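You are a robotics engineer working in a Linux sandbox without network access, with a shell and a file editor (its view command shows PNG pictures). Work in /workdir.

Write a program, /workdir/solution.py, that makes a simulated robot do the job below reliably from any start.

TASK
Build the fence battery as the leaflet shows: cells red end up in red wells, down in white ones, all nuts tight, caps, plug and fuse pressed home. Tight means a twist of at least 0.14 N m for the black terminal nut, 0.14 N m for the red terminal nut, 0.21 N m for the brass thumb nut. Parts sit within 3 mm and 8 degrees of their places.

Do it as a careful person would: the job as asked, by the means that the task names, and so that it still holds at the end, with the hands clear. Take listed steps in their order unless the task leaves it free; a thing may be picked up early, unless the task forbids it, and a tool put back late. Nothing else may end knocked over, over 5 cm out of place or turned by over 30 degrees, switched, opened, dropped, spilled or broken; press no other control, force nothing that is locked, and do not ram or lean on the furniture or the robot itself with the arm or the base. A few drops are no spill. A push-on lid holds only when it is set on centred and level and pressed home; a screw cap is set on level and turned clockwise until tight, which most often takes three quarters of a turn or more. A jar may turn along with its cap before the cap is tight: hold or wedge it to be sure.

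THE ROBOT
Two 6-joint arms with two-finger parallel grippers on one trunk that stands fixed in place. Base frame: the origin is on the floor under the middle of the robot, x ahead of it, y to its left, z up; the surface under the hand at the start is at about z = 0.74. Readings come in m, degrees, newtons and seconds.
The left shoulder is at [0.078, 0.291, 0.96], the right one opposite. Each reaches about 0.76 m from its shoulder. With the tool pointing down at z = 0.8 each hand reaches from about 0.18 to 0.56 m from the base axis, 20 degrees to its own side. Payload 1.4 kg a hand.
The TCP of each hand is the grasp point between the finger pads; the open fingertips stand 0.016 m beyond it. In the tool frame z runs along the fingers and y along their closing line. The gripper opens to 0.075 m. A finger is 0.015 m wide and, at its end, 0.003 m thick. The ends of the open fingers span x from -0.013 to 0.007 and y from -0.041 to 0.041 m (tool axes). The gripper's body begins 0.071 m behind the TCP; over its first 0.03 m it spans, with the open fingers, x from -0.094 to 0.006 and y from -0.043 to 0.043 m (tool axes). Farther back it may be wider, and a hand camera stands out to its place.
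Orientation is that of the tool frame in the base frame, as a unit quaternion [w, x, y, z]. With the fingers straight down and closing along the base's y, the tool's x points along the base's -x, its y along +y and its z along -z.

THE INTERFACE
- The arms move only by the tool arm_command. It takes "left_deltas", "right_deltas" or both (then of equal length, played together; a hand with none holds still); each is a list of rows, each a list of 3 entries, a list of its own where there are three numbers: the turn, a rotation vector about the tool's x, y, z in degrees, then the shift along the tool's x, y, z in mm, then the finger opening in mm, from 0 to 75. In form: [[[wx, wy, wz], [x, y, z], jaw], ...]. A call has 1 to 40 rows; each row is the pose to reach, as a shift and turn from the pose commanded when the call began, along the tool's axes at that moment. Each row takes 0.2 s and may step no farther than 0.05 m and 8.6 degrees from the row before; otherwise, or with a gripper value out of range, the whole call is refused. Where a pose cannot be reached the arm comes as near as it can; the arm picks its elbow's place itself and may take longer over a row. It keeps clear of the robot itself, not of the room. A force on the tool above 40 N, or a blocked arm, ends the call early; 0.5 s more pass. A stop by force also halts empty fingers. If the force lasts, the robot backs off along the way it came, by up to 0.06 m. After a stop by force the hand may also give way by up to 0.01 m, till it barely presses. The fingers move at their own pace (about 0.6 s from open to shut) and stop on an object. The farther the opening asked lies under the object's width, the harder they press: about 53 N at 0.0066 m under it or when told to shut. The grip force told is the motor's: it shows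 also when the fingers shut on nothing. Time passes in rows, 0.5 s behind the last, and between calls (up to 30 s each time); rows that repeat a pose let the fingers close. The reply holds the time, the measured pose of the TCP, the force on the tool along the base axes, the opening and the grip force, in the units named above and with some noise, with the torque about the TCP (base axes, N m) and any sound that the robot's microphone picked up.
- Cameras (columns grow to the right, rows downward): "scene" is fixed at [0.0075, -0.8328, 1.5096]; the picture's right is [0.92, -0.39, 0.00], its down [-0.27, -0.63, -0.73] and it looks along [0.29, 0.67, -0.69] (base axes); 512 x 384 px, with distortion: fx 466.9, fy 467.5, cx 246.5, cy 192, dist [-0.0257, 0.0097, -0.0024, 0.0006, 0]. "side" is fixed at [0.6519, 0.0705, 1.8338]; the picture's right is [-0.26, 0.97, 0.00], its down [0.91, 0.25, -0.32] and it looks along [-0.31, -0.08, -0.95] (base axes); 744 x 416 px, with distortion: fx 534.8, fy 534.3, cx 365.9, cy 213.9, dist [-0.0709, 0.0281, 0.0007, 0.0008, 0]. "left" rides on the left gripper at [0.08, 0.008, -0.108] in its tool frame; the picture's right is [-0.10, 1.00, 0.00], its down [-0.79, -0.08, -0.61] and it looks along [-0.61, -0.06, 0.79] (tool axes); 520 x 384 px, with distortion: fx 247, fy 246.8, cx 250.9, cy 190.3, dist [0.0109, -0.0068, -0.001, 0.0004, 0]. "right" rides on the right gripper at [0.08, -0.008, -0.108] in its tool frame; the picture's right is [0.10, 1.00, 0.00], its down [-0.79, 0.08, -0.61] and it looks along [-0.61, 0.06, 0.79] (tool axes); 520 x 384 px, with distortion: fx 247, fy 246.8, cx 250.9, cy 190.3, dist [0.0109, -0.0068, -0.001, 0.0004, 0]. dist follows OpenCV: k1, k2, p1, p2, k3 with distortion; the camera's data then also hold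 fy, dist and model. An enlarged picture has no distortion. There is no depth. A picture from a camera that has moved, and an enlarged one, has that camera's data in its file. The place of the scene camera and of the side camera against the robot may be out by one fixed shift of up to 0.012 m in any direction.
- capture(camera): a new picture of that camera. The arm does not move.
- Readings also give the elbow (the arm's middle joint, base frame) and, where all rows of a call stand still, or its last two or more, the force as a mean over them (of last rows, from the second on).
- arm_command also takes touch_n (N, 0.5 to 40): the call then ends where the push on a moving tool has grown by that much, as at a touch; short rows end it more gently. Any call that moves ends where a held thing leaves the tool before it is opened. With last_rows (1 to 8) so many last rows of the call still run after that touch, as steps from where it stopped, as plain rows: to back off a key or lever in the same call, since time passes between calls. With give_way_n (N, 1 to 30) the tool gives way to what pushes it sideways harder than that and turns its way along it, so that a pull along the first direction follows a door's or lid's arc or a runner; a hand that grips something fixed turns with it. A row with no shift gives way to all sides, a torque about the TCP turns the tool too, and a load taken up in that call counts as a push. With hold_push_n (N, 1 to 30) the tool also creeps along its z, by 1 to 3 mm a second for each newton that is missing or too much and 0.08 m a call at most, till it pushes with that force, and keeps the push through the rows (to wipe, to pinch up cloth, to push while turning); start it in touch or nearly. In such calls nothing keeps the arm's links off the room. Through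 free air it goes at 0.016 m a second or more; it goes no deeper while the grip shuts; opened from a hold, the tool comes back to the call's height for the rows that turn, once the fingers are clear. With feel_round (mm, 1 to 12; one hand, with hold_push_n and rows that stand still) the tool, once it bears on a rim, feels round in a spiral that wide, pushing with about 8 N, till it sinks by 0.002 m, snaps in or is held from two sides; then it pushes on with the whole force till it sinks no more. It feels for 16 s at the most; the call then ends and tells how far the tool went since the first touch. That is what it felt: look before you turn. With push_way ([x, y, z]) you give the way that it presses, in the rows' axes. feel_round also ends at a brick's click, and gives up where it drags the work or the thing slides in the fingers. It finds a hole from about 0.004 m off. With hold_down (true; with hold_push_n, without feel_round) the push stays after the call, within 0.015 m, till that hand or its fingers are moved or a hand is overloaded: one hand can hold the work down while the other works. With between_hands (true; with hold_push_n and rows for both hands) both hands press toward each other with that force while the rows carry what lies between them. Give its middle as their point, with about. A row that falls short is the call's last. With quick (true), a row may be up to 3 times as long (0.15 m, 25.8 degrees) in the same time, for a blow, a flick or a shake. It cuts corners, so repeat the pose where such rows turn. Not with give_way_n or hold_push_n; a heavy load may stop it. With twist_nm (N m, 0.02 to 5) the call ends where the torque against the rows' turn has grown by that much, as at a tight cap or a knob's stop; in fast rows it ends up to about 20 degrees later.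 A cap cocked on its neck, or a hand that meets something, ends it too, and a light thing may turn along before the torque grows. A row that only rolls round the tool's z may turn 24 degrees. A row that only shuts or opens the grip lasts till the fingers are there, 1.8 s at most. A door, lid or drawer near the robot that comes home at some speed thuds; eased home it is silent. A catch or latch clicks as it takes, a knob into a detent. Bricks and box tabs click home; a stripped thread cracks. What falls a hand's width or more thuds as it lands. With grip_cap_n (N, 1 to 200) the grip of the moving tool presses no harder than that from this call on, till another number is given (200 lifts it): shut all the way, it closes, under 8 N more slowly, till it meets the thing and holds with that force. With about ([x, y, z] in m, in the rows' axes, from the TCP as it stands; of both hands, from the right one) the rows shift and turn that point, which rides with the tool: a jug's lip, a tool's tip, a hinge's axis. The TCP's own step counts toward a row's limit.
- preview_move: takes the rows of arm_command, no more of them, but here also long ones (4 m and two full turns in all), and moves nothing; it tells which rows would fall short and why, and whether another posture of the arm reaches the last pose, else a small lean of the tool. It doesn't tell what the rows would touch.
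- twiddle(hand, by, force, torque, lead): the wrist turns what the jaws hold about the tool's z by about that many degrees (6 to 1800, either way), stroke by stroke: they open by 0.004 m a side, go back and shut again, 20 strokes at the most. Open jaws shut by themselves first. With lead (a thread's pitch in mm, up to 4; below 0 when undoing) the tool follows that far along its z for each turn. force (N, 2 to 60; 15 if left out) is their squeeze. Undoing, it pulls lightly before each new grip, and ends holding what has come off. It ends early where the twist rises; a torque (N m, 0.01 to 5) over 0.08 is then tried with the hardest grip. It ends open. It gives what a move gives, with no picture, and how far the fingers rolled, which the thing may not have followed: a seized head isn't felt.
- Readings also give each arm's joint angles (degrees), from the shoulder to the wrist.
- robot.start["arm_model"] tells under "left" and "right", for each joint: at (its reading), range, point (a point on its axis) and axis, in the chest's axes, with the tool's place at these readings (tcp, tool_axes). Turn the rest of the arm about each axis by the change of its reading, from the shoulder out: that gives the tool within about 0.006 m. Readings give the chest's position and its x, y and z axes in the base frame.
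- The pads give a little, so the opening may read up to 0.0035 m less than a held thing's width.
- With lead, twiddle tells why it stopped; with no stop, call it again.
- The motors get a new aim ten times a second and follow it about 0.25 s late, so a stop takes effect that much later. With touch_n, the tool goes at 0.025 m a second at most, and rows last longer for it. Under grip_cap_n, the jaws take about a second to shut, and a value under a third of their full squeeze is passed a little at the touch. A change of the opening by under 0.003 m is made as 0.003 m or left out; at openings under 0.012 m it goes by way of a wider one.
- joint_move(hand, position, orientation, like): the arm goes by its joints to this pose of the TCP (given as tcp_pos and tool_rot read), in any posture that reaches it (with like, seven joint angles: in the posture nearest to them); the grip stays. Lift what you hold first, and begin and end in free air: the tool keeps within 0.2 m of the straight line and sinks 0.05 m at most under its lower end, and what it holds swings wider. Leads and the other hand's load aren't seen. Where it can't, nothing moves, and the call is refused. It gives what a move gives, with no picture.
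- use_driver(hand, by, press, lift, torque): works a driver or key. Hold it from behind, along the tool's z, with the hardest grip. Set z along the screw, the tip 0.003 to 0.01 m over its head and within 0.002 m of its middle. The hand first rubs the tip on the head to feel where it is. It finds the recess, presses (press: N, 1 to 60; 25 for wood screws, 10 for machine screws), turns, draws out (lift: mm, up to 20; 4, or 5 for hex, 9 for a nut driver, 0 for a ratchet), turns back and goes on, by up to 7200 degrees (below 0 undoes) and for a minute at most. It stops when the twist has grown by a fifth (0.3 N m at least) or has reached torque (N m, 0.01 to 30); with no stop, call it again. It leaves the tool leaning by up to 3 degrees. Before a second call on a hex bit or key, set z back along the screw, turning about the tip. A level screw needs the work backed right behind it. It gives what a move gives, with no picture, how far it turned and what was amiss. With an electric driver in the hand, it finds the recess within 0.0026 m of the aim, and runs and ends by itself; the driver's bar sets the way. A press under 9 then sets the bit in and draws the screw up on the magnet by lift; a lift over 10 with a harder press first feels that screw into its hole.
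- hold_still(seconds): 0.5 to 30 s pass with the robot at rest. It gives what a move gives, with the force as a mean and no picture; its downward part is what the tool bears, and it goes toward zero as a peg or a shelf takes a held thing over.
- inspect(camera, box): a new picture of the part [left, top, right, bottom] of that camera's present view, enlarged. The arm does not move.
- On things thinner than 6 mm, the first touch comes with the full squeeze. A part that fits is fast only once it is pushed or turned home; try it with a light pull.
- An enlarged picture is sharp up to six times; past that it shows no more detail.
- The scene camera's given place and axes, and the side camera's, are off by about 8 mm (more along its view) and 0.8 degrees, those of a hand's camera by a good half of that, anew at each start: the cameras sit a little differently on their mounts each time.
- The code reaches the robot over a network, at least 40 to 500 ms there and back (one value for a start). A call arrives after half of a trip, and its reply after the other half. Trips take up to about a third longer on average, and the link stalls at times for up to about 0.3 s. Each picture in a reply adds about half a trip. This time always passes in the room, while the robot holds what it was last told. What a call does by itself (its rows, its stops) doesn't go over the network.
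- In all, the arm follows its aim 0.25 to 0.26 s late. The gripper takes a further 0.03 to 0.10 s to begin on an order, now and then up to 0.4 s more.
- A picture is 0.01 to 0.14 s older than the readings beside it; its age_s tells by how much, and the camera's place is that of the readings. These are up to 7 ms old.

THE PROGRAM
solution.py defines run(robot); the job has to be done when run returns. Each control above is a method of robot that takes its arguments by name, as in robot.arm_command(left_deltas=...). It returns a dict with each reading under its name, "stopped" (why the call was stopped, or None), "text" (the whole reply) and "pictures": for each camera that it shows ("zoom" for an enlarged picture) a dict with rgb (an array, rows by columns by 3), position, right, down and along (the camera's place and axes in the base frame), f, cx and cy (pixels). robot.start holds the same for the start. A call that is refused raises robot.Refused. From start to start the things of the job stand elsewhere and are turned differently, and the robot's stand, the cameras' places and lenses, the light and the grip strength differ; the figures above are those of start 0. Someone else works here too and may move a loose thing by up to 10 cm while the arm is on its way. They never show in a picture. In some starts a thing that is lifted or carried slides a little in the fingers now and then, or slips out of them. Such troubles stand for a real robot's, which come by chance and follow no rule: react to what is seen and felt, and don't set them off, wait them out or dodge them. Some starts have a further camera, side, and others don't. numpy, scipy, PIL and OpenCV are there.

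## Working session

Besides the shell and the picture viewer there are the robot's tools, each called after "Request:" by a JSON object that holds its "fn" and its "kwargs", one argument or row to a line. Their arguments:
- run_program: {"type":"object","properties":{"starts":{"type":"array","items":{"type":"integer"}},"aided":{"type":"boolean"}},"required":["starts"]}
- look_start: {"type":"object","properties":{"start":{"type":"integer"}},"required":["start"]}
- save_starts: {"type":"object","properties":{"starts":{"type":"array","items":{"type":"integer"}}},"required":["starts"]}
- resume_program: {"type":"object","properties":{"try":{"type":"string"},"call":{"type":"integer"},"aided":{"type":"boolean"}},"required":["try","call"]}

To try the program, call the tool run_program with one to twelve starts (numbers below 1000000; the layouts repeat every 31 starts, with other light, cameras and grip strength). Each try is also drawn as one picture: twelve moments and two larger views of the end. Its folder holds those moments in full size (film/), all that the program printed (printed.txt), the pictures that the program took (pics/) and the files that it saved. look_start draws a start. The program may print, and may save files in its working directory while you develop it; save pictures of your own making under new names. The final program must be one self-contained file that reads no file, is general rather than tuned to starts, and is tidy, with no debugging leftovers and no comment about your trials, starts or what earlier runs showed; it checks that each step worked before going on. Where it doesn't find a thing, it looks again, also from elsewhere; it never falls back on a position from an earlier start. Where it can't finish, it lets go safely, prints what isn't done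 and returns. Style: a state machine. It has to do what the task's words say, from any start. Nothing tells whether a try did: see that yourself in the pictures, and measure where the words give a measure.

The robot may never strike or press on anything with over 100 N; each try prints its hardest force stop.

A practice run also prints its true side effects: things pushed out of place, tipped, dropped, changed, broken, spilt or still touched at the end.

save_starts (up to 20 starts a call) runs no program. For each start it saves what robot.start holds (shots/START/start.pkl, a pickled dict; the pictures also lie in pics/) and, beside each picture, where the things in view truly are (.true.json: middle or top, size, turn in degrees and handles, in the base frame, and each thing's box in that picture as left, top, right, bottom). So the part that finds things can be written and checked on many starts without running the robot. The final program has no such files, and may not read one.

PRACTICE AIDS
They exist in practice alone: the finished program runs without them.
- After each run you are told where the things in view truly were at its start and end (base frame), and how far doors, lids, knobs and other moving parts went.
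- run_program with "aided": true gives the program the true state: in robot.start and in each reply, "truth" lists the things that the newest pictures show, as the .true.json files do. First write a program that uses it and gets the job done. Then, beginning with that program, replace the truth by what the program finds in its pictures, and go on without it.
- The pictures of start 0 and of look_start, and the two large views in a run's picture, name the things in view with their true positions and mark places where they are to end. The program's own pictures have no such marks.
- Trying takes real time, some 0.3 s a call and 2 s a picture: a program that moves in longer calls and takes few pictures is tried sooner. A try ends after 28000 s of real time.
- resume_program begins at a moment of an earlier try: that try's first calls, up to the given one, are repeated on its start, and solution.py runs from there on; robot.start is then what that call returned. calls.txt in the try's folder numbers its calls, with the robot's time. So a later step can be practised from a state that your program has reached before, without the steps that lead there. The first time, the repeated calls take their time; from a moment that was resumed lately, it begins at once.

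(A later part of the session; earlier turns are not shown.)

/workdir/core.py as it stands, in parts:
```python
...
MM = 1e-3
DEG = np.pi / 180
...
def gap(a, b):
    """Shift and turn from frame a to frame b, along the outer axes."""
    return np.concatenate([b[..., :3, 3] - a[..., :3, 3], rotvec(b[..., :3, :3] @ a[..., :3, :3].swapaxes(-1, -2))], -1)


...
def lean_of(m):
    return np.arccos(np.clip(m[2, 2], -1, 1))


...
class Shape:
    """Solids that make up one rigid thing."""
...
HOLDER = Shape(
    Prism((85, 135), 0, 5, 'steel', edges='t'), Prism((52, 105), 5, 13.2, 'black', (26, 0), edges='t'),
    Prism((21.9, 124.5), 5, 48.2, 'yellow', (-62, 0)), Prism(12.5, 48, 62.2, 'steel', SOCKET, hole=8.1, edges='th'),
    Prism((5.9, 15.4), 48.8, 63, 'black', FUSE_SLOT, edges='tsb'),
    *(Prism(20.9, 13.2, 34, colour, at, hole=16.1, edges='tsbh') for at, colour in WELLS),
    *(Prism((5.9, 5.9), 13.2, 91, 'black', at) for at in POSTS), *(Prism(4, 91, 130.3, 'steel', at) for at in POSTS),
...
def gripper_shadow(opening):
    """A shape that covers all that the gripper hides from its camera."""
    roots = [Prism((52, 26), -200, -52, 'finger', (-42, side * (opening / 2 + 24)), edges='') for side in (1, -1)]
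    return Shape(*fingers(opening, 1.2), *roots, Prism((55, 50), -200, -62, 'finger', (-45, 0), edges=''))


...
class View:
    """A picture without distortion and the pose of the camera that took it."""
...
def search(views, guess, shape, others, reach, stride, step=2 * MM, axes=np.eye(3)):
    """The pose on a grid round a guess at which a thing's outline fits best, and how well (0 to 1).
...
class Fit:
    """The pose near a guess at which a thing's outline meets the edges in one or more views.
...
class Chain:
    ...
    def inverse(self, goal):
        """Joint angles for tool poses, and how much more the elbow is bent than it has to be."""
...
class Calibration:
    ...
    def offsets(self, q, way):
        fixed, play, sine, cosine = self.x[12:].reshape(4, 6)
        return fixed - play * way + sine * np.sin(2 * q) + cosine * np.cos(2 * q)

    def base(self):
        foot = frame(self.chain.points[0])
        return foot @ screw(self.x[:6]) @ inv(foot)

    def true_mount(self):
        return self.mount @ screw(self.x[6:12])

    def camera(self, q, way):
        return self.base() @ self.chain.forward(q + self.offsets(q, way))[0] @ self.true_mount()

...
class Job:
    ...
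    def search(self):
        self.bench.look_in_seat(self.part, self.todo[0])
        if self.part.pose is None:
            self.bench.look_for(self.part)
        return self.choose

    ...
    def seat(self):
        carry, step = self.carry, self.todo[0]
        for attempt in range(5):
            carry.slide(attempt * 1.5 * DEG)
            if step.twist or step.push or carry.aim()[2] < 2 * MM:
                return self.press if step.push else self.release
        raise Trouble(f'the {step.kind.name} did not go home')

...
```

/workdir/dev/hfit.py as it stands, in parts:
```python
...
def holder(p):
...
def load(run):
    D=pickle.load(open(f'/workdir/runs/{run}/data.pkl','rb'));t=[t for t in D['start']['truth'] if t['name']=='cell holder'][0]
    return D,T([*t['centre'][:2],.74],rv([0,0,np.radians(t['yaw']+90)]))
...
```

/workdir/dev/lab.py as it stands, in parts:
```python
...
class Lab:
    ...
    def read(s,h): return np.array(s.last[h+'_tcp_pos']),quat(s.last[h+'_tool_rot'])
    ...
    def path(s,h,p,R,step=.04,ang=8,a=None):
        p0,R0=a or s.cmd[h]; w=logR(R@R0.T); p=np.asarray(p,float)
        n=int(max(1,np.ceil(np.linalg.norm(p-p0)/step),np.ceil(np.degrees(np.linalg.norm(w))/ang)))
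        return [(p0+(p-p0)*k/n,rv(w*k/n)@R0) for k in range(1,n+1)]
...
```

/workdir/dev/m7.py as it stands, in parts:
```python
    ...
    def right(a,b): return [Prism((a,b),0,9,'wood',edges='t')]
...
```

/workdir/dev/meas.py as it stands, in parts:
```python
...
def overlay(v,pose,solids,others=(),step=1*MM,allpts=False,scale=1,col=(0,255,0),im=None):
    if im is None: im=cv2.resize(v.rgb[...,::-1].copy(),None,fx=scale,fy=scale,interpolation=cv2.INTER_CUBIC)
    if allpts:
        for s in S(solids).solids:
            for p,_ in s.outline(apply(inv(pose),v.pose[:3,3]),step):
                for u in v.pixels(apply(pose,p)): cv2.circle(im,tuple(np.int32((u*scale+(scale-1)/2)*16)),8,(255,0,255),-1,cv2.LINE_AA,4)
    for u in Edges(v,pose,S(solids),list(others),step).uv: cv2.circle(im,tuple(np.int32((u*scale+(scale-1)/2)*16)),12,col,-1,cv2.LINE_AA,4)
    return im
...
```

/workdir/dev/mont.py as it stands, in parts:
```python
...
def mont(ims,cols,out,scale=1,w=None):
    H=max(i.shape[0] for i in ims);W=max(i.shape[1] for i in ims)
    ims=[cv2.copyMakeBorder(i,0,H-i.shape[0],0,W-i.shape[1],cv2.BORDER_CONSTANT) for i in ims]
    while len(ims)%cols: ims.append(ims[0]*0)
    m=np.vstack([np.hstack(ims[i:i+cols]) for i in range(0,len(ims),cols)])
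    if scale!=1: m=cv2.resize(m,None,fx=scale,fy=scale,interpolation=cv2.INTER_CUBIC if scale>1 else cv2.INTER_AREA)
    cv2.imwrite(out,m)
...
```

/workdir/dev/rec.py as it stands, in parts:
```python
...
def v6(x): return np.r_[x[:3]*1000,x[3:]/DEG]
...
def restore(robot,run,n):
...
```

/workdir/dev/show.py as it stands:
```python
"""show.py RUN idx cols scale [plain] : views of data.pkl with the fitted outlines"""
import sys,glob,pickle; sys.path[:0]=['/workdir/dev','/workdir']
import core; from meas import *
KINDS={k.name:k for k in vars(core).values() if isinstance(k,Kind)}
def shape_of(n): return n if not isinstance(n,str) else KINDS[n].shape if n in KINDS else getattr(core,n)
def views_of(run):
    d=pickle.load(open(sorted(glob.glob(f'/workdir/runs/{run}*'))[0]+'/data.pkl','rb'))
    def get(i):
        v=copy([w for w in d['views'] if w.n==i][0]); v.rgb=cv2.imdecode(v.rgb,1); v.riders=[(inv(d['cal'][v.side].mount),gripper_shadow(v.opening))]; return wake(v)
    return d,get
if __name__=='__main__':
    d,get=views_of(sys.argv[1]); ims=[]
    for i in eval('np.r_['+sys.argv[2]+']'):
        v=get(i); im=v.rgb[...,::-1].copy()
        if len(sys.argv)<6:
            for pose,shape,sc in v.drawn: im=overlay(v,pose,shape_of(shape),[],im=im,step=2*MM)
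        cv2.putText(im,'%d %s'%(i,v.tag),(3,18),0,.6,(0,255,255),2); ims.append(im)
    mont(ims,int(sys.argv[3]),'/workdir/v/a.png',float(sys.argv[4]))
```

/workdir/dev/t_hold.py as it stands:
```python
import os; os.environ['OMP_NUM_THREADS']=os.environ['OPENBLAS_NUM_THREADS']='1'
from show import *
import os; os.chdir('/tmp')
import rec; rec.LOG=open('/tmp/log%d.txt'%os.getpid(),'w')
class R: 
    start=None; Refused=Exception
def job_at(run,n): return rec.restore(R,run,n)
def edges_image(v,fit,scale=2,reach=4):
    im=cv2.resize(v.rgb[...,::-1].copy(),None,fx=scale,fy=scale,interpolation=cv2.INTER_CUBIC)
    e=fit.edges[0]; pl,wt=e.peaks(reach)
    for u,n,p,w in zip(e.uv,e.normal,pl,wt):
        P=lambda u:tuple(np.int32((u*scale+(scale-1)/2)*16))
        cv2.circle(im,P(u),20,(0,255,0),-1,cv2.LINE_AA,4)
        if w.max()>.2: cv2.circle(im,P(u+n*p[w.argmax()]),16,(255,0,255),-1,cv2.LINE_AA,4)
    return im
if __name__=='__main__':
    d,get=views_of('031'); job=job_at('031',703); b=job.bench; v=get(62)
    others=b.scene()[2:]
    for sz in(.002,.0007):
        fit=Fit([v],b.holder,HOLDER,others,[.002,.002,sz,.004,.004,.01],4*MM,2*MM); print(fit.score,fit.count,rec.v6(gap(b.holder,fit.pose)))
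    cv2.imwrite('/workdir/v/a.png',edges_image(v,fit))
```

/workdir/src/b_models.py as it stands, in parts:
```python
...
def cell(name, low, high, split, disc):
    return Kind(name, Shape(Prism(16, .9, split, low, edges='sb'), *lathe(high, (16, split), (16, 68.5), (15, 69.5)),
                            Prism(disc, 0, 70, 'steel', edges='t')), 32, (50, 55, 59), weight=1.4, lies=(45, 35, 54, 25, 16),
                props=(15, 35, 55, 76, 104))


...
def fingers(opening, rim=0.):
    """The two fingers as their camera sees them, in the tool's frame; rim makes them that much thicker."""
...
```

View /workdir/v/a.png

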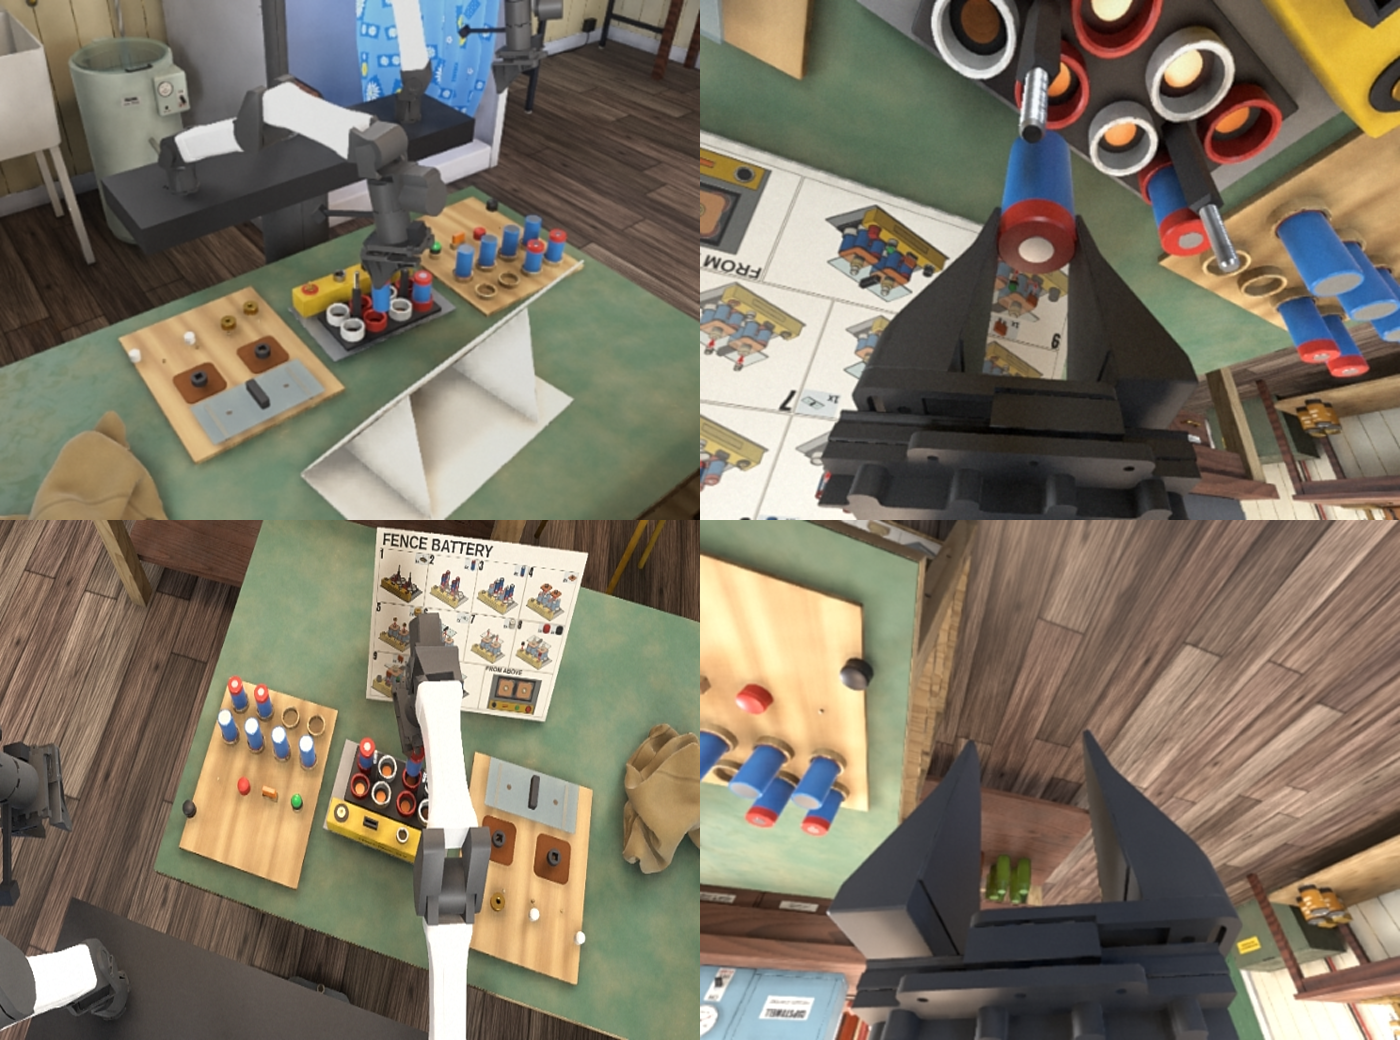

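```bash
cd /workdir/dev; cat > /tmp/h.py <<'E'
from t_hold import *
from rec import v6
np.set_printoptions(precision=2,suppress=True,linewidth=200)
d,get=views_of('049_start49'); ims=[]
for i,n in ((71,180),(113,285)):
    j=job_at('049_start49',n); b=j.bench; v=get(i)
    print(v.f,v.centre,v.rgb.shape,[ (v6(gap(b.holder,p)),s) for p,_,s in v.drawn])
    ims.append(overlay(v,b.holder,HOLDER,[],im=v.rgb[...,::-1].copy(),step=2*MM))
    ims.append(overlay(v,v.drawn[1][0],HOLDER,[],im=v.rgb[...,::-1].copy(),step=2*MM))
    print(v6(gap(v.pose,b.right.calibration.camera(v.q,v.way))),v.way)
mont(ims,2,'/workdir/v/a.png',1)
E
python3 - < /tmp/h.py; cat ../src/c_vision.py
```

```text
391.7 [227.6 300.7] (385, 520, 3) [(array([-0.95,  1.37,  1.34,  0.17, -0.04, -0.17]), 0.1241620595970701), (array([-14.88,  -3.91,  -0.33,   0.08,   0.02,  -0.77]), 0.20283481350178476)]
[0. 0. 0. 0. 0. 0.] [-0.72 -1.    1.   -1.   -0.97 -0.81]
438.1 [254.6 336.6] (385, 520, 3) [(array([ 0.98,  0.54,  0.46, -0.05,  0.04,  0.07]), 0.1032886649202406), (array([12.06, -2.13,  0.68, -0.07,  0.04,  0.94]), 0.11062967039974933)]
[ 0.  0.  0. -0.  0. -0.] [-0.82 -1.    1.   -1.    1.    1.  ]

# ---------------------------------------------------------------- pictures

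CHROMA = 2.5


def tones(rgb):
    """Colours on a scale on which hue counts for more than light and shade do."""
    logs = np.log(rgb + 35)
    return (CHROMA * logs - (CHROMA - 1) * logs.mean(-1, keepdims=True)) / 2


class View:
    """A picture without distortion and the pose of the camera that took it."""

    def __init__(self, picture):
        self.rgb, self.f = picture['rgb'], picture['f']
        self.centre = np.array([picture['cx'], picture['cy']])
        if 'dist' in picture:
            lens = np.array([[self.f, 0, picture['cx']], [0, picture['fy'], picture['cy']], [0, 0, 1]])
            plain = np.array([[self.f, 0, picture['cx']], [0, self.f, picture['cy']], [0, 0, 1]])
            self.rgb = cv2.undistort(self.rgb, lens, np.array(picture['dist'], float), None, plain)
        axes = np.c_[picture['right'], picture['down'], picture['along']]
        self.read = frame(picture['position'], Rotation.from_matrix(axes).as_matrix())
        self.pose = self.read
        self.smooth = cv2.GaussianBlur(self.rgb.astype(np.float32), (0, 0), .8)
        self.tones, self.riders = tones(self.smooth), []

    def pixels(self, points):
        q = apply(inv(self.pose), points)
        return self.centre + self.f * q[..., :2] / np.maximum(q[..., 2:], MM)

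    def rays(self, uv):
        uv = np.reshape(uv, (-1, 2))
        return unit(np.c_[(uv - self.centre) / self.f, np.ones(len(uv))] @ self.pose[:3, :3].T)

    def ground(self, uv, z):
        """The points at height z that these pixels show."""
        rays, eye = self.rays(uv), self.pose[:3, 3]
        return eye + rays * ((z - eye[2]) / np.minimum(rays[:, 2:], -.05))

    @staticmethod
    def sample(image, uv):
        uv = uv.astype(np.float32)
        return cv2.remap(image, uv[..., 0], uv[..., 1], cv2.INTER_LINEAR, borderMode=cv2.BORDER_REPLICATE)

    def inside(self, uv, rim=3):
        u, v, (rows, columns) = uv[..., 0], uv[..., 1], self.rgb.shape[:2]
        return (u > rim) & (v > rim) & (u < columns - 1 - rim) & (v < rows - 1 - rim)

    def without(self, things):
        """A copy in which nothing is known of the pixels that these things cover."""
        cover, blank = np.zeros(self.rgb.shape[:2], np.uint8), copy(self)
        for pose, shape in things:
            for piece in shape.pieces:
                cv2.fillConvexPoly(cover, cv2.convexHull(np.int32(self.pixels(apply(pose, piece)).clip(-5000, 5000))), 1)
        blank.smooth, blank.tones = (np.where(cover[..., None], np.float32('nan'), image) for image in (self.smooth, self.tones))
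        return blank

    def carried(self):
        """The shapes that ride with the camera: the fingers and what they hold."""
        return [(self.pose @ pose, shape) for pose, shape in self.riders]


class Edges:
    """Points on the outline of a thing that a view should show, with the colour step across each."""

    def __init__(self, view, pose, shape, others, step):
        eye = view.pose[:3, 3]
        parts = [part for solid in shape.solids for part in solid.outline(apply(inv(pose), eye), step)]
        points, along = (np.concatenate(x) for x in zip(*parts))
        world = apply(pose, points)
        uv = view.pixels(world)
        keep = view.inside(uv) & ((world - eye) @ view.pose[:3, 2] > .02)
        points, along, world, uv = (x[keep] for x in (points, along, world, uv))
        normal = unit(view.pixels(apply(pose, points + along * 1e-4)) - uv)[:, ::-1] * [-1, 1]
        probes = np.vstack([uv + normal * side for side in (.3, -.3, 2.5, -2.5)])
        rays = view.rays(probes)
        own, rest = cast([(pose, shape)], eye, rays), cast(others + view.carried(), eye, rays)
        front = own[0] < rest[0] + 3 * MM
        depth, colour = np.where(front, own[0], rest[0]).reshape(4, -1), tones(np.where(front[:, None], own[1], rest[1]).reshape(4, -1, 3))
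        far, change = norm(world - eye, axis=1), colour[0] - colour[1]
        keep = ((depth[:2].max(0) > far - 1.5 * MM) & (depth[:2].min(0) > far - 4 * MM)
                & (norm(change, axis=1) > np.maximum(.15, 2 * norm(colour[:2] - colour[2:], axis=2).max(0))))
        self.view, self.pose = view, pose
        glossy = np.isin(own[2], GLOSSY).reshape(4, -1)[:2].any(0)
        self.points, self.uv, self.normal, self.change, self.weight, self.glossy = (
            x[keep] for x in (points, uv, normal, unit(change), np.minimum(1, norm(change, axis=1) / .5) ** 2, glossy))

    def __len__(self):
        return len(self.points)

    def peaks(self, reach):
        """Offsets across the outline at which the picture has such a step, and how clear each is."""
        offsets = np.arange(-reach - 2, reach + 2.1, .5)
        line = self.view.sample(self.view.tones, self.uv[:, None] + self.normal[:, None] * offsets[:, None])
        step = line[:, 4:] - line[:, :-4]
        step = np.maximum(np.einsum('pkc,pc->pk', step, self.change), .45 * norm(step, axis=2))
        a, m, b = step[:, :-2], step[:, 1:-1], step[:, 2:]
        peak = (m > a) & (m >= b) & (m > .025)
        place = offsets[3:-3] + peak * .25 * (a - b) / np.minimum(a + b - 2 * m, -1e-6)
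        return place, peak * np.minimum(m / .15, 1) * np.minimum(m / (m.max(1, keepdims=True) + 1e-6) + .3, 1)

    def slopes(self):
        """Pixels across the outline for each unit of shift and turn of the thing."""
        return np.stack([((self.view.pixels(apply(self.pose @ screw(x), self.points)) - self.uv) * self.normal).sum(1)
                         for x in np.eye(6) * 1e-5], 1) / 1e-5

    def scores(self, poses, across):
        """How well the outline fits, from 0 to the number of its points, with the thing at each of these poses."""
        total = []
        for some in np.array_split(poses, len(poses) // 4000 + 1):
            uv = self.view.pixels(apply(some, self.points)).swapaxes(0, 1)
            side = self.normal[:, None] * max(across, 1.5)
            change = self.view.sample(self.view.tones, uv + side) - self.view.sample(self.view.tones, uv - side)
            step = np.einsum('pkc,pc->pk', change, self.change)
            step[self.glossy] = np.maximum(step[self.glossy], .6 * norm(change[self.glossy], axis=2))
            total.append(self.weight @ (np.nan_to_num(np.clip(step / .2, -.4, 1), nan=.35) * self.view.inside(uv)))
        return np.concatenate(total) / self.weight.mean()


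class Faces:
    """Points on the faces of a thing that a view should show, with their colours."""

    def __init__(self, view, pose, shape, others):
        eye, uv = view.pose[:3, 3], view.pixels(apply(pose, shape.corners))
        grid = np.stack(np.meshgrid(*np.linspace(uv.min(0), uv.max(0), 15)[1:-1].T), -1).reshape(-1, 2)
        rays = view.rays(grid)
        depth, _, paint = cast([(pose, shape)], eye, rays)
        solid = np.isin(paint, list(LOOKS)) & ~(askew(pose) & (paint == 'steel'))
        keep = solid & view.inside(grid) & (depth < cast(others + view.carried(), eye, rays)[0] + MM)
        self.view, self.shown = view, keep.sum() / max(1, solid.sum())
        self.points, self.paint = apply(inv(pose), eye + rays[keep] * depth[keep, None]), paint[keep]

    def likeness(self, poses, most=200):
        """The share of the points that have their colour, with the thing at each of these poses."""
        product, total = np.ones(len(poses)), 0.
        for name in set(self.paint):
            points = self.points[self.paint == name]
            uv = self.view.pixels(apply(poses, points[::len(points) // most + 1]))
            rgb = np.moveaxis(self.view.sample(self.view.smooth, uv), -1, 0)
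            share = np.where(np.isnan(rgb[0]), .5, LOOKS[name](*rgb)).mean(-1)
            product, total = product * (.03 + .97 * share) ** len(points) ** .5, total + len(points) ** .5
        return product ** (1 / total) if total else 0 * product


def search(views, guess, shape, others, reach, stride, step=2 * MM, axes=np.eye(3)):
    """The pose on a grid round a guess at which a thing's outline fits best, and how well (0 to 1).

    reach gives the extent of the grid along three axes and as a turn about the last of them."""
    edges = [e for e in (Edges(v, guess, shape, others, step) for v in views) if len(e)]
    count = sum(map(len, edges))
    if count < 8:
        return guess, 0.
    strides = [stride] * 3 + [stride / shape.radius * 1.3]
    grid = np.stack(np.meshgrid(*(np.arange(-int(r / s), int(r / s) + 1) * s for r, s in zip(reach, strides))), -1).reshape(-1, 4)
    pivot = frame(shape.middle * UP)
    poses = moved(guess @ pivot, np.c_[grid[:, :3] @ axes.T, np.outer(grid[:, 3], axes[:, 2])]) @ inv(pivot)
    score = sum(e.scores(poses, .7 * stride * e.view.f / norm(guess[:3, 3] - e.view.pose[:3, 3])) for e in edges) / count
    best = (score - .03 * ((grid / (np.array(reach) + 1e-9)) ** 2).sum(1)).argmax()
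    return poses[best], score[best]


class Fit:
    """The pose near a guess at which a thing's outline meets the edges in one or more views.

    spread holds the expected error of the guess along and about the given axes, else the thing's own;
    within is how far from the outline the edges are sought."""

    FLAW, INDEPENDENT = .25 * MM, 60

    def __init__(self, views, guess, shape, others, spread, within, step=3 * MM, axes=None):
        self.pose, self.score, self.info, self.count = guess, 0., np.zeros((6, 6)), 0
        scale = np.kron(np.eye(2), np.eye(3) if axes is None else guess[:3, :3].T @ axes) / spread
        prior, drift = scale @ scale.T, np.zeros(6)
        size = np.median([view.f / norm(apply(guess, shape.middle) - view.pose[:3, 3]) for view in views])
        first, last = max(6, within * size), max(3, 2 * self.FLAW * size)
        for reach in np.geomspace(first, last, 2 + round(np.log(first / last) / .6)).round():
            self.edges = [e for e in (Edges(v, self.pose, shape, others, step) for v in views) if len(e)]
            self.count = sum(map(len, self.edges))
            if self.count < 8:
                self.score = 0.
                return
            place, weight = (np.concatenate(x) for x in zip(*(e.peaks(reach) for e in self.edges)))
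            slopes, x = np.concatenate([e.slopes() for e in self.edges]), np.zeros(6)
            flaw = (self.FLAW * norm(slopes[:, :3], axis=1)) ** 2
            share = 1 / (1 + self.count / self.INDEPENDENT)
            for blur in np.geomspace(reach * .6, max(.6, reach * .15), 8):
                w = weight * np.exp(-.5 * ((place - (slopes @ x)[:, None]) / blur) ** 2)
                total = w.sum(1)
                self.found = total / (total + .15)
                weighted = slopes.T * self.found * share / (.3 * blur ** 2 + .1 + flaw)
                self.info = weighted @ slopes
                x = np.linalg.solve(self.info + prior, weighted @ ((w * place).sum(1) / (total + 1e-9)) - prior @ drift)
            self.pose = self.pose @ screw(x)
            drift = gap(np.eye(4), inv(guess) @ self.pose)
            self.score = float(self.found.mean())


def plainest(fits):
    """The first of some fits, unless it is wanting and a later one is clearly better."""
    first = next(fits)
    return first if first.score > .72 else max([first, *fits], key=lambda fit: fit.score + .07 * (fit is first))
```

View /workdir/v/a.png

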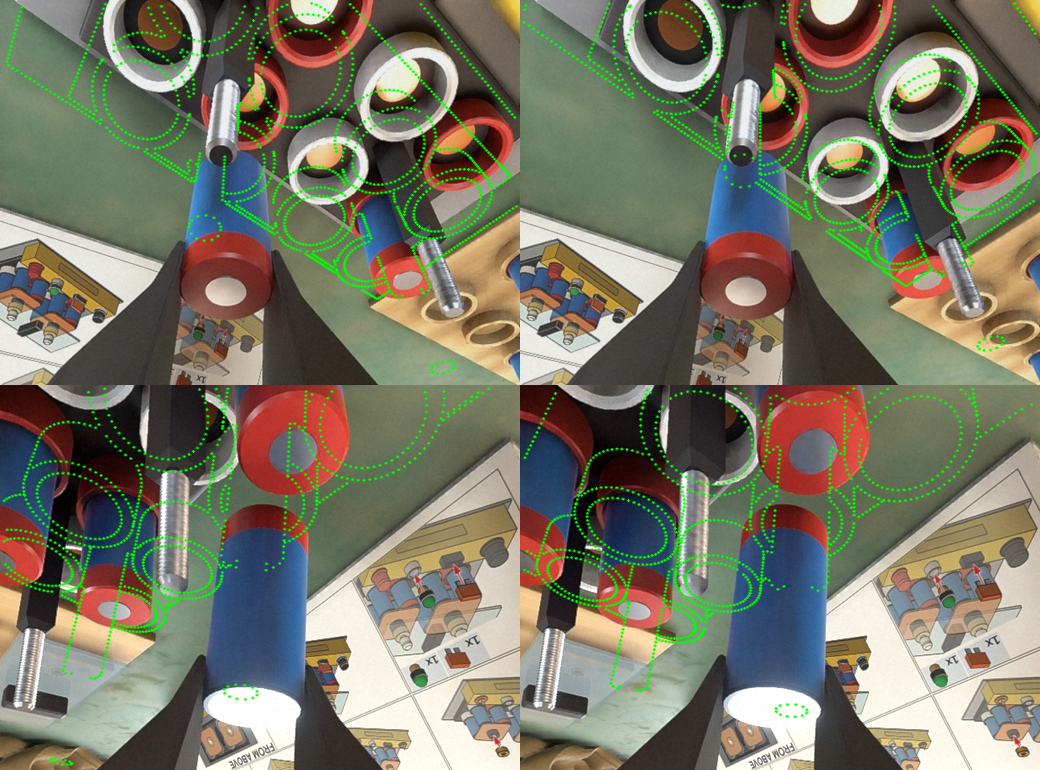

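```bash
cd /workdir/dev; cat ../src/e_find.py | sed -n 1,45p; cat > /tmp/h.py <<'E'
from t_hold import *
from rec import v6
np.set_printoptions(precision=2,suppress=True,linewidth=200)
d,get=views_of('049_start49'); ims=[]
for i,n in ((71,180),(113,285),(74,180),(76,180),(54,180)):
    j=job_at('049_start49',n); b=j.bench; v=get(i); arm=b.right
    g=search([v],b.holder,HOLDER,[],[.05,.05,.01,6*DEG],3*MM,5*MM)[0]
    fit=Fit([v],g,HOLDER,[],[.01]*3+[.05]*3,8*MM,2*MM)
    fit=Fit([v],fit.pose,HOLDER,[],[.01]*3+[.05]*3,4*MM,2*MM)
    true=b.holder@inv(fit.pose)@v.pose
    qq=arm.chain.inverse(inv(arm.calibration.base())@true@inv(arm.calibration.true_mount()))[0]
    print(i,'%.2f'%fit.score,'holder',v6(gap(b.holder,fit.pose)),'cam',v6(gap(v.pose,true)),'dq',(qq-v.q-arm.calibration.offsets(v.q,v.way))/DEG)
    ims.append(overlay(v,fit.pose,HOLDER,[],im=v.rgb[...,::-1].copy(),step=2*MM))
print(arm.calibration.x[12:].reshape(4,6)/DEG)
mont(ims[:4],2,'/workdir/v/a.png',1)
E
python3 - < /tmp/h.py
```

```text
# ---------------------------------------------------------------- finding things

def blobs(mask, least):
    """The pixel coordinates of each patch in a mask, the largest first."""
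    count, labels, stats, _ = cv2.connectedComponentsWithStats(mask.astype(np.uint8))
    order = sorted(range(1, count), key=lambda k: -stats[k, cv2.CC_STAT_AREA])
    return [np.argwhere(labels == k)[:, ::-1].astype(float) for k in order if stats[k, cv2.CC_STAT_AREA] >= least]


def spot_holder(view, fitted=()):
    """The holder as this view shows it, found by its yellow rail with no guess; None if it isn't there."""
    r, g, b = view.smooth.transpose(2, 0, 1)
    yellow = cv2.morphologyEx(((b < .5 * g) & (g > .66 * r) & (g < 1.1 * r) & (r > 60)).astype(np.uint8),
                              cv2.MORPH_CLOSE, np.ones((7, 7), np.uint8))
    found = []
    for patch in blobs(yellow, 300)[:3]:
        points = view.ground(patch, TABLE_Z + .035)
        corners = cv2.boxPoints(cv2.minAreaRect(points[:, :2].astype(np.float32)))
        long_side = max(corners[1] - corners[0], corners[2] - corners[1], key=norm)
        yaw = wrap(np.arctan2(long_side[1], long_side[0]) - np.pi / 2, np.pi)
        guess = level([*corners.mean(0), TABLE_Z], yaw) @ frame([.068, 0, 0])
        guess = search([view], guess, HOLDER, [TABLE] + [(guess @ p, s) for p, s in fitted], [.04, .04, 0, 9 * DEG], 4 * MM, 7 * MM)[0]
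        found.append(Fit([view], guess, HOLDER, [(guess @ p, s) for p, s in fitted], [.03] * 3 + [.08] * 3, .02))
        if found[-1].score > .68:
            break
    best = max(found, key=lambda f: f.score, default=None)
    return best if best and best.score > (.5 if fitted else .6) and best.count > 300 else None


class Sighting:
    """A part of some kind as one view shows it near a guess.

    It is taken to be at the height of the guess, or if it is seated straight over or under it, unless it clearly is not."""

    def __init__(self, view, kind, guess, others, reach=5 * MM, seated=False):
        shape, upright, pivot = kind.shape, not askew(guess), frame(kind.shape.middle)
        turns, spin = (.14 if kind.sides else 0) if upright else .24, .06 if kind.sides else 1e-5
        plain, lean = (level(guess[:3, 3], yaw_of(guess)), .006) if upright else (guess, .1)
        likely, free = np.array([[0, 0, reach] if seated else [reach, reach, 0], [reach, reach, 4 * MM]])
        trials = [(plain, likely, lean), (plain, free, lean)]
        if not upright:
            trials += [(guess @ pivot @ frame(rot=about(1, tip)) @ inv(pivot), likely, lean) for tip in (-.22, .22)]
        elif lean_of(guess) > 8 * DEG:
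            trials.append((guess, free, .08))
71 0.66 holder [-22.76  -6.38 -11.23  -1.26   4.45   0.2 ] cam [ 5.29  1.57  8.12  1.26 -4.45 -0.2 ] dq [-0.04 -2.58  1.32 -3.38  0.03  0.18]
113 0.19 holder [-13.97 -25.18  -3.77   1.85   4.57  -1.31] cam [-3.47 30.34 -2.89 -1.85 -4.57  1.31] dq [ 4.14  2.13 -4.49  0.84  4.17  2.86]
74 0.60 holder [ 3.96 -1.92  3.03 -0.04 -0.39 -0.13] cam [-2.25  1.85 -3.31  0.04  0.39  0.13] dq [ 0.27 -0.34  1.38 -0.71 -0.13  0.16]
76 0.60 holder [ 2.61  0.1   1.01  0.12 -0.17  0.03] cam [-2.05  0.34 -0.84 -0.12  0.17 -0.03] dq [ 0.11 -0.52  1.21 -0.52  0.09  0.13]
54 0.71 holder [ 0.37  1.8   1.49  0.27 -0.33  0.17] cam [ 0.49 -0.92 -1.12 -0.27  0.33 -0.17] dq [-0.12  0.38 -0.33  0.36  0.12 -0.04]
[[-0.06  0.05 -0.36  6.29  1.5  -1.18]
 [ 0.12  0.1   0.01  0.01  0.12  0.06]
 [ 0.01 -0.02 -0.01 -0.01 -0.01 -0.04]
 [-0.03  0.02  0.08  0.02 -0.03  0.04]]
```

```bash
cd /workdir; grep -h "learn\|fingers" runs/049_start49/log.txt | cut -c1-120; grep -c "LOST" runs/0[34]*/log.txt | grep -v ":0"; cd dev; cat > /tmp/h.py <<'E'
import re,glob,numpy as np
rows=[]
for f in sorted(glob.glob('/workdir/runs/049*/log.txt')+glob.glob('/workdir/runs/038*/log.txt')+glob.glob('/workdir/runs/04[012]*/log.txt')):
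    L=open(f).read().split('\n'); big=[]
    for i,l in enumerate(L):
        m=re.match(r'  holder (\d+) ([\d. ]+) n(\d+) \[(.*)\]',l)
        if m:
            v=np.array(m[4].split(),float); sc=[float(x) for x in m[2].split()]
            if np.linalg.norm(v[:3])>7 or np.abs(v[3:]).max()>1 or max(sc)<.45: big.append((int(m[1]),sc,v.tolist(),L[i-1][:12]))
    print(f.split('/')[3],len(big),big[:3])
E
python3 /tmp/h.py | cut -c1-260
```

```text
  fingers left 0.73 [-2.3  3.1 -0.3 -0.1  0.1  0. ]
  fingers right 0.68 [-3.1  1.7 -1.7  0.5 -0.1 -0.4]
  learn 6 right score 0.74 n 765 [ 0.1  0.1 -6.1 -5.4  4.8 -0. ]
  learn 7 right score 0.74 n 1151 [ 0.3 -0.9 -1.2 -0.2 -0.5 -0.3]
  learn 8 right score 0.72 n 1002 [-0.3  1.7  0.5 -0.2 -0.  -0.1]
  learn 9 right score 0.73 n 990 [-2.   0.8 -1.5 -0.  -0.3  0.1]
  learn 10 right score 0.73 n 1065 [-1.  -0.6  0.9  0.  -0.3 -0.2]
  learn 11 right score 0.74 n 1039 [ 0.8 -1.2 -2.2  0.1  0.3  0.1]
  learn 12 right score 0.75 n 1167 [-0.4  0.2  0.1  0.1 -0.2 -0.1]
  learn 13 right score 0.75 n 1119 [ 0.3  0.4 -0.2 -0.  -0.1 -0.1]
  learn 14 right score 0.75 n 1097 [ 0.7 -0.6 -0.1  0.   0.   0.1]
  learn 15 right score 0.75 n 1065 [ 0.7 -1.1  0.4 -0.1  0.1 -0.2]
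  learn 29 left score 0.75 n 1012 [-0.7 19.7 -5.9  2.8  2.  -2.6]
  learn 30 left score 0.72 n 1063 [ 1.   1.7 -2.8 -0.2 -0.1 -0. ]
  learn 31 left score 0.74 n 1131 [ 0.4  1.7 -0.2 -0.1  0.1  0. ]
  learn 32 left score 0.74 n 1114 [ 0.3  0.4 -1.2  0.  -0.   0.2]
  learn 33 left score 0.70 n 1061 [0.8 1.8 0.1 0.1 0.1 0.3]
  learn 34 left score 0.71 n 1081 [-0.3  0.2 -0.8 -0.  -0.2  0.1]
  learn 35 left score 0.70 n 1197 [-0.5 -0.6  0.2 -0.   0.  -0. ]
  learn 36 left score 0.70 n 1007 [ 0.8  0.6 -0.3  0.1  0.   0.1]
  learn 37 left score 0.71 n 1014 [-0.7 -0.6  0.3  0.2  0.   0. ]
runs/049_start49/log.txt:5
038_start1 2 [(269, [0.44, 0.44], [-0.3, 0.5, 1.8, 0.0, -0.2, 0.0], '  AIM [-1.  '), (275, [0.43, 0.43], [-0.5, 0.6, 0.2, -0.1, -0.1, -0.4], '== check gua')]
038_start13 2 [(496, [0.16, 0.4], [-10.4, -4.7, -5.0, 0.2, 0.0, -0.1], '  PRESS [(ar'), (498, [0.21, 0.6], [10.6, 4.1, -0.1, 0.1, -0.1, -0.1], '== check plu')]
038_start15 1 [(276, [0.44, 0.44], [0.4, -0.1, 1.3, 0.1, -0.1, -0.4], '== seat guar')]
038_start16 0 []
038_start2 3 [(287, [0.23, 0.63], [-3.4, 5.8, -6.3, 0.4, 0.5, 0.2], '== insert ce'), (289, [0.66], [3.2, -7.3, -0.1, 0.0, -0.2, -0.4], '  AIM [ 1.6 '), (479, [0.43, 0.44], [4.0, 1.5, -0.6, -0.0, -0.1, 0.1], '  anchor lef')]
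038_start20 3 [(280, [0.4, 0.4], [-0.8, 0.9, 1.0, 0.0, -0.1, -0.1], '  AIM [-2.8 '), (282, [0.38, 0.38], [-0.1, -0.4, 0.8, 0.2, -0.0, -0.4], '  AIM [ 1.  '), (284, [0.43, 0.43], [-0.7, 0.9, 1.9, -0.0, -0.2, 0.6], '== seat guar')]
038_start21 4 [(304, [0.41, 0.41], [-1.8, 2.4, 2.2, -0.0, -0.1, -0.1], '  AIM [-2.8 '), (306, [0.41, 0.41], [0.3, -0.4, 1.8, 0.0, -0.1, 0.2], '  AIM [ 0.9 '), (308, [0.4, 0.4], [-0.0, 0.2, 1.7, 0.1, -0.2, 0.1], '== seat guar')]
038_start23 2 [(357, [0.44, 0.44], [-2.4, -1.1, 0.8, -0.1, 0.1, -0.3], '  AIM [-5.4 '), (359, [0.42, 0.42], [0.2, 0.0, 0.2, -0.1, -0.1, 0.3], '  AIM [ 2.4 ')]
038_start4 6 [(302, [0.41, 0.4], [0.1, 0.8, 1.5, 0.1, -0.1, -0.1], '  AIM [ 1.8 '), (304, [0.42, 0.42], [-0.5, -0.2, 1.4, 0.1, -0.1, 0.0], '== seat guar'), (306, [0.43, 0.43], [-0.1, -0.4, 1.6, 0.2, -0.1, 0.0], '== check gua')]
038_start8 3 [(297, [0.44, 0.44], [-0.8, 0.8, 1.8, 0.0, -0.3, 0.1], '  AIM [ 0.2 '), (299, [0.44, 0.44], [-0.4, 0.1, 1.5, 0.0, -0.3, 0.0], '== seat guar'), (301, [0.43, 0.43], [0.4, 0.0, 0.4, -0.0, -0.1, -0.5], '== check gua')]
040_start10 0 []
040_start11 43 [(343, [0.44, 0.44], [1.5, -0.4, 0.7, -0.0, 0.1, -0.0], '    ! 909 15'), (345, [0.42, 0.42], [-0.5, 0.8, 0.3, 0.1, -0.2, -0.0], '    ! 913 15'), (347, [0.4, 0.4], [-0.5, -0.1, -0.0, 0.1, -0.1, -0.1], '    ! 917 15')]
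040_start6 0 []
040_start7 0 []
041_start12 0 []
041_start14 0 []
041_start2 0 []
042_start12 0 []
042_start14 0 []
042_start3 0 []
042_start5 0 []
049_start31 3 [(291, [0.44, 0.44], [-0.8, -0.0, 0.2, 0.1, -0.1, -0.4], '== seat guar'), (313, [0.42, 0.42], [0.6, -2.8, 0.1, 0.2, 0.0, -0.3], '== insert wh'), (319, [0.43, 0.43], [-0.1, -0.1, -0.0, 0.0, 0.0, 0.0], '== press whi')]
049_start34 5 [(418, [0.39, 0.39], [0.3, 0.2, 0.1, -0.1, 0.0, -0.1], '  AIM [ 3.2 '), (420, [0.4, 0.4], [-0.0, -0.0, 0.7, -0.1, -0.0, -0.4], '== seat guar'), (466, [0.38, 0.34], [1.5, -4.5, 1.1, 0.2, 0.1, -0.7], '== insert wh')]
049_start36 0 []
049_start40 1 [(280, [0.41, 0.41], [0.3, -0.2, 1.1, 0.0, -0.1, -0.3], '== check gua')]
049_start48 0 []
049_start49 14 [(74, [0.29, 0.75], [5.0, 3.9, 3.1, -0.0, -0.3, 0.0], '== insert ce'), (118, [0.33, 0.32], [0.6, -0.9, 0.5, 0.0, -0.0, 0.3], '== insert ce'), (120, [0.33, 0.34], [-0.2, -0.8, 0.5, 0.0, 0.0, -0.0], '  AIM [ 2.  ')]
049_start50 4 [(96, [0.2, 0.38], [10.4, -6.7, 5.5, 0.1, 0.0, 0.4], '== insert ce'), (98, [0.24, 0.61], [-8.3, 6.2, 0.5, 0.0, -0.1, -0.7], '  AIM [-17.9'), (313, [0.39, 0.39], [-0.7, -0.0, 1.3, 0.1, -0.1, -0.5], '  AIM [-2.3 ')]
049_start53 2 [(300, [0.43, 0.43], [0.0, 0.1, 0.3, 0.0, -0.0, 0.2], '  AIM [ 3.6 '), (302, [0.39, 0.39], [-0.4, 0.0, 1.3, 0.1, 0.0, -0.4], '== seat guar')]
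049_start55 2 [(267, [0.43, 0.42], [0.6, -3.0, 0.6, 0.1, 0.1, -0.4], '== insert br'), (338, [0.43, 0.43], [0.3, -3.4, 0.6, 0.2, -0.2, -0.6], '== insert wh')]
049_start56 0 []
```

```bash
cd /workdir/dev; ls ../runs/050_start49/pics; cat ../runs/050_start49/pics/*right.json | head -c 900; echo; ls ../runs/049_start49/pics | sed -n '146,152p';  cat > /tmp/h.py <<'E'
from t_hold import *
from rec import v6
import json
np.set_printoptions(precision=2,suppress=True,linewidth=200)
j=job_at('049_start49',180); b=j.bench; arm=b.right; d,get=views_of('049_start49'); w=get(71)
f=sorted(glob.glob('/workdir/runs/050_start49/pics/*right.json'))[-1]; p=json.load(open(f)); p['rgb']=cv2.imread(f[:-4]+'png')[...,::-1]
v=View(p); v.q=arm.chain.inverse(v.read@inv(arm.given_mount))[0]; v.way=w.way; v.pose=arm.calibration.camera(v.q,v.way); v.riders=w.riders
g=search([v],b.holder,HOLDER,[],[.05,.05,.01,6*DEG],3*MM,5*MM)[0]
fit=Fit([v],g,HOLDER,[],[.01]*3+[.05]*3,8*MM,2*MM)
fit=Fit([v],fit.pose,HOLDER,[],[.01]*3+[.05]*3,4*MM,2*MM)
true=b.holder@inv(fit.pose)@v.pose
qq=arm.chain.inverse(inv(arm.calibration.base())@true@inv(arm.calibration.true_mount()))[0]
print(v.q/DEG,'%.2f'%fit.score,'holder',v6(gap(b.holder,fit.pose)),'cam',v6(gap(v.pose,true)),'dq',(qq-v.q-arm.calibration.offsets(v.q,v.way))/DEG)
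for c in d['calls']:
    if 330<c['t']<358 or 547<c['t']<560: print('%.1f'%c['t'],c['n'],'q',c['q']/DEG,'aim-q',(c['aim']-c['q'])/DEG,'goal-q',(c['goal']-c['q'])/DEG,'F',c['F'],c['T'])
E
python3 - < /tmp/h.py
```

```text
218_right.json
218_right.png
219_scene.json
219_scene.png
220_side.json
220_side.png
221_left.json
221_left.png
{"position": [0.4594, -0.2063, 0.9469], "right": [-0.5291, 0.8485, -0.0033], "down": [0.4995, 0.3146, 0.8072], "along": [0.686, 0.4253, -0.5903], "f": 247.0, "cx": 250.9, "cy": 190.3, "fy": 246.8, "dist": [0.0109, -0.0068, -0.001, 0.0004, 0], "model": "radial", "age_s": 0.097}
207_zoom.png
210_zoom.json
210_zoom.png
215_zoom.json
215_zoom.png
217_zoom.json
217_zoom.png
[16.54 55.58 48.31 60.39 85.96 -9.38] 0.70 holder [-22.93  -6.4  -11.83  -1.13   4.29   0.21] cam [ 6.06  2.12  8.98  1.13 -4.29 -0.21] dq [ 0.01 -2.03  0.19 -2.6   0.12  0.21]
330.6 15 q [54.83 42.47 74.58 46.   88.79  5.  ] aim-q [ 0.05 -0.67 -0.39  0.21 -0.05  0.02] goal-q [ 0.05 -0.13  0.12  0.48  0.02 -0.  ] F [ 1.   1.5 -0.8] [-0.02  0.04  0.  ]
337.2 26 q [16.53 56.14 47.97 61.03 85.99 -9.3 ] aim-q [ 0.09 -3.14  1.14 -1.45 -0.29 -0.28] goal-q [ 0.18 -1.62  0.94 -0.63  0.38  0.16] F [ 7.15  2.13 -1.22] [-0.03  0.03  0.  ]
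340.3 3 q [16.48 55.3  48.69 60.09 86.01 -9.4 ] aim-q [ 0.13 -2.3   0.41 -0.51 -0.3  -0.17] goal-q [ 0.23 -0.79  0.22  0.32  0.36  0.26] F [ 5.88  1.55 -1.18] [-0.01  0.   -0.01]
343.8 14 q [16.46 57.33 39.48 67.75 86.01 -9.41] aim-q [ 0.1  -1.78  0.42 -0.41  0.06  0.05] goal-q [ 0.1  -1.18  0.93 -0.16  0.11  0.04] F [ 6.3  1.6 -0.3] [ 0.    0.01 -0.02]
348.8 21 q [ 27.66 -45.39 113.87  74.17  90.54   4.19] aim-q [ 0.48 -0.65  1.13 -2.19  0.17  0.87] goal-q [ 0.36  0.46  1.03 -0.53 -0.44  0.3 ] F [ 0.24 -0.48  0.05] [-0.07  0.09  0.  ]
351.3 3 q [ 27.29 -45.67 114.42  73.58  90.31   4.1 ] aim-q [ 0.82 -0.18  0.44 -1.5   0.28  0.85] goal-q [ 0.73  0.74  0.48  0.05 -0.21  0.39] F [-0.27  0.72  0.24] [-0.05  0.06  0.  ]
357.1 22 q [ 17.42  55.5   48.91  65.41  78.39 -58.5 ] aim-q [-0.35 -3.52  1.92 -1.62  0.52 -0.31] goal-q [-0.26 -2.01  1.72 -0.8   1.12  0.15] F [ 7.03  2.49 -0.59] [ 0.05  0.03 -0.02]
547.2 16 q [39.16 56.69 50.96 34.97 87.11 -0.2 ] aim-q [ 0.14  0.07 -1.74  0.05  0.12  0.12] goal-q [ 0.14  0.77 -1.04  1.01  0.19  0.1 ] F [-1.2 -1.  -2.3] [ 0.   -0.02  0.04]
554.5 30 q [ 28.34  55.37  49.49  63.84 119.08  81.01] aim-q [-0.14 -2.34  0.33 -0.57  1.15  0.53] goal-q [-0.04 -0.81  0.18  0.39  0.16 -0.1 ] F [ 6.08  4.25 -1.38] [0.03 0.07 0.01]
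557.4 3 q [ 28.34  55.05  50.09  63.35 119.08  81.01] aim-q [-0.14 -2.01 -0.27 -0.08  1.15  0.53] goal-q [-0.04 -0.49 -0.42  0.88  0.16 -0.09] F [ 4.93  3.02 -1.54] [0.03 0.05 0.04]
```

```bash
cd /workdir/dev; grep -n "WELLS\|POSTS\|^HOLDER" -A1 ../src/b_models.py | head -40; cat >> /tmp/h.py <<'E'
part=j.carry.part; print('target',j.carry.target[:3,3]*1000,'seat',j.carry.seat[:3,3]*1000)
tool=v.pose@inv(arm.mount); cell=tool@part.in_hand; print('believed foot',cell[:3,3]*1000,'lean',lean_of(cell)/DEG,'rel holder',(inv(b.holder)@cell)[:3,3]*1000,' rel fitted holder',(inv(fit.pose)@cell)[:3,3]*1000, lean_of(inv(fit.pose)@cell)/DEG)
im=overlay(v,cell,part.kind.shape,[],im=v.rgb[...,::-1].copy(),step=2*MM); v.riders=[]
im=overlay(v,tool,Shape(*fingers(30.9)),[],im=im,step=2*MM)
im2=overlay(v,fit.pose,HOLDER,[],im=v.rgb[...,::-1].copy(),step=2*MM)
mont([im,im2],2,'/workdir/v/a.png',1.4)
E
python3 - < /tmp/h.py | tail -2
```

```text
4:WELLS = [((x, y), colour) for x in (50, 2) for y, colour in ((76, 'red'), (28, 'white'), (-28, 'red'), (-76, 'white'))]
5:POSTS = [(26, 52), (26, -52)]
6-TERMINALS = dict(black=(-62, 98.2), red=(-62, -98.2))
--
10:HOLDER = Shape(
11-    Prism((85, 135), 0, 5, 'steel', edges='t'), Prism((52, 105), 5, 13.2, 'black', (26, 0), edges='t'),
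--
14:    *(Prism(20.9, 13.2, 34, colour, at, hole=16.1, edges='tsbh') for at, colour in WELLS),
15:    *(Prism((5.9, 5.9), 13.2, 91, 'black', at) for at in POSTS), *(Prism(4, 91, 130.3, 'steel', at) for at in POSTS),
16-    *(solid for colour, at in TERMINALS.items() for solid in (
target [ 543.57 -146.73  756.  ] seat [ 50. -28.  16.]
believed foot [ 543.53 -146.52  789.15] lean 0.5978214884834717 rel holder [ 49.95 -27.79  49.15]  rel fitted holder [ 67.68 -21.69  65.61] 3.8952522054329135
```

View /workdir/v/a.png

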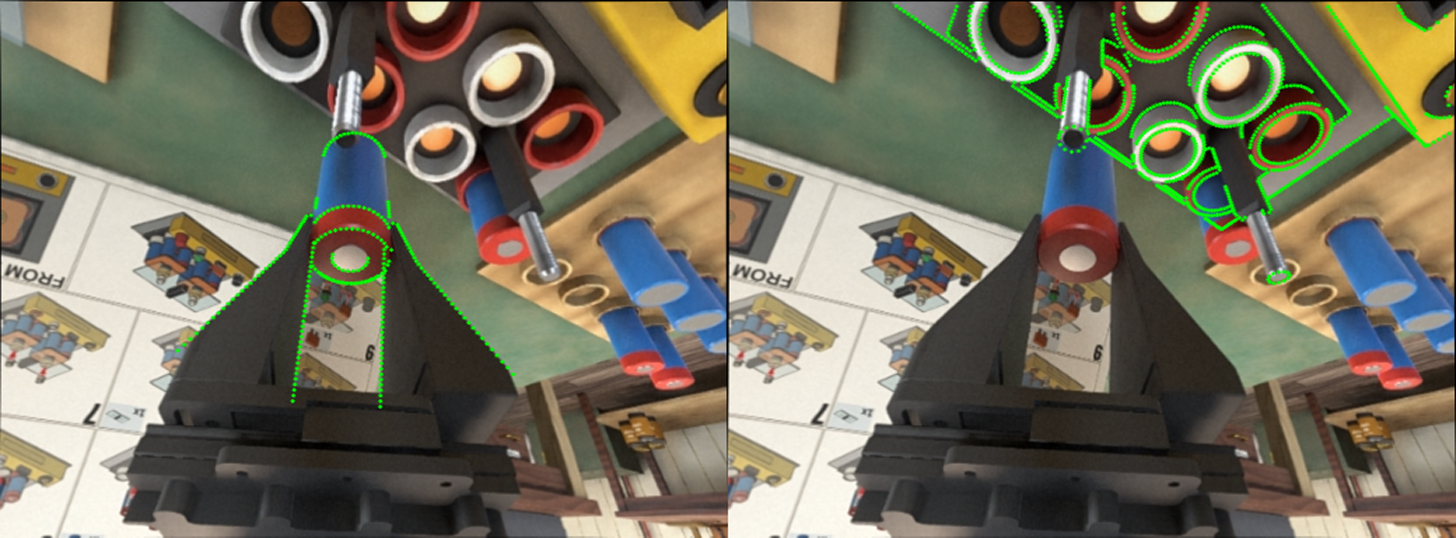

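```bash
cd /workdir; cat > solution.py <<'E'
import sys; sys.path[:0]=['/workdir/dev']
from rec import *
def run(robot):
    j=restore(robot,'049_start49',180); b=j.bench; arm=b.right; arm.way=np.array([-0.72,-1,1,-1,-0.97,-0.81]); arm.opening=30.9
    R=[robot.start]+[robot.inspect(camera='right',box=[110,0,440,244]) for k in range(8)]
    for r in R[1:]:
        p=r['pictures']['zoom']; v=View(p); v.q=arm.chain.inverse(v.read@inv(arm.given_mount))[0]; v.pose=arm.calibration.camera(v.q,arm.way); v.riders=[(inv(arm.mount),gripper_shadow(30.9)),(inv(arm.mount)@arm.load.in_hand,arm.load.kind.shape)]
        g=search([v],b.holder,HOLDER,[],[.04,.04,.01,3*DEG],3*MM,5*MM)[0]
        fit=Fit([v],g,HOLDER,[],[.01]*3+[.05]*3,8*MM,2*MM); fit=Fit([v],fit.pose,HOLDER,[],[.01]*3+[.05]*3,4*MM,2*MM)
        print(r.get('time'),p.get('age_s'),(v.q/DEG)[1:4],'%.2f'%fit.score,v6(gap(b.holder,fit.pose)),r.get('right_force'))
    print([k for k in R[1]],[k for k in p])
E
```

```text
(no output)
```

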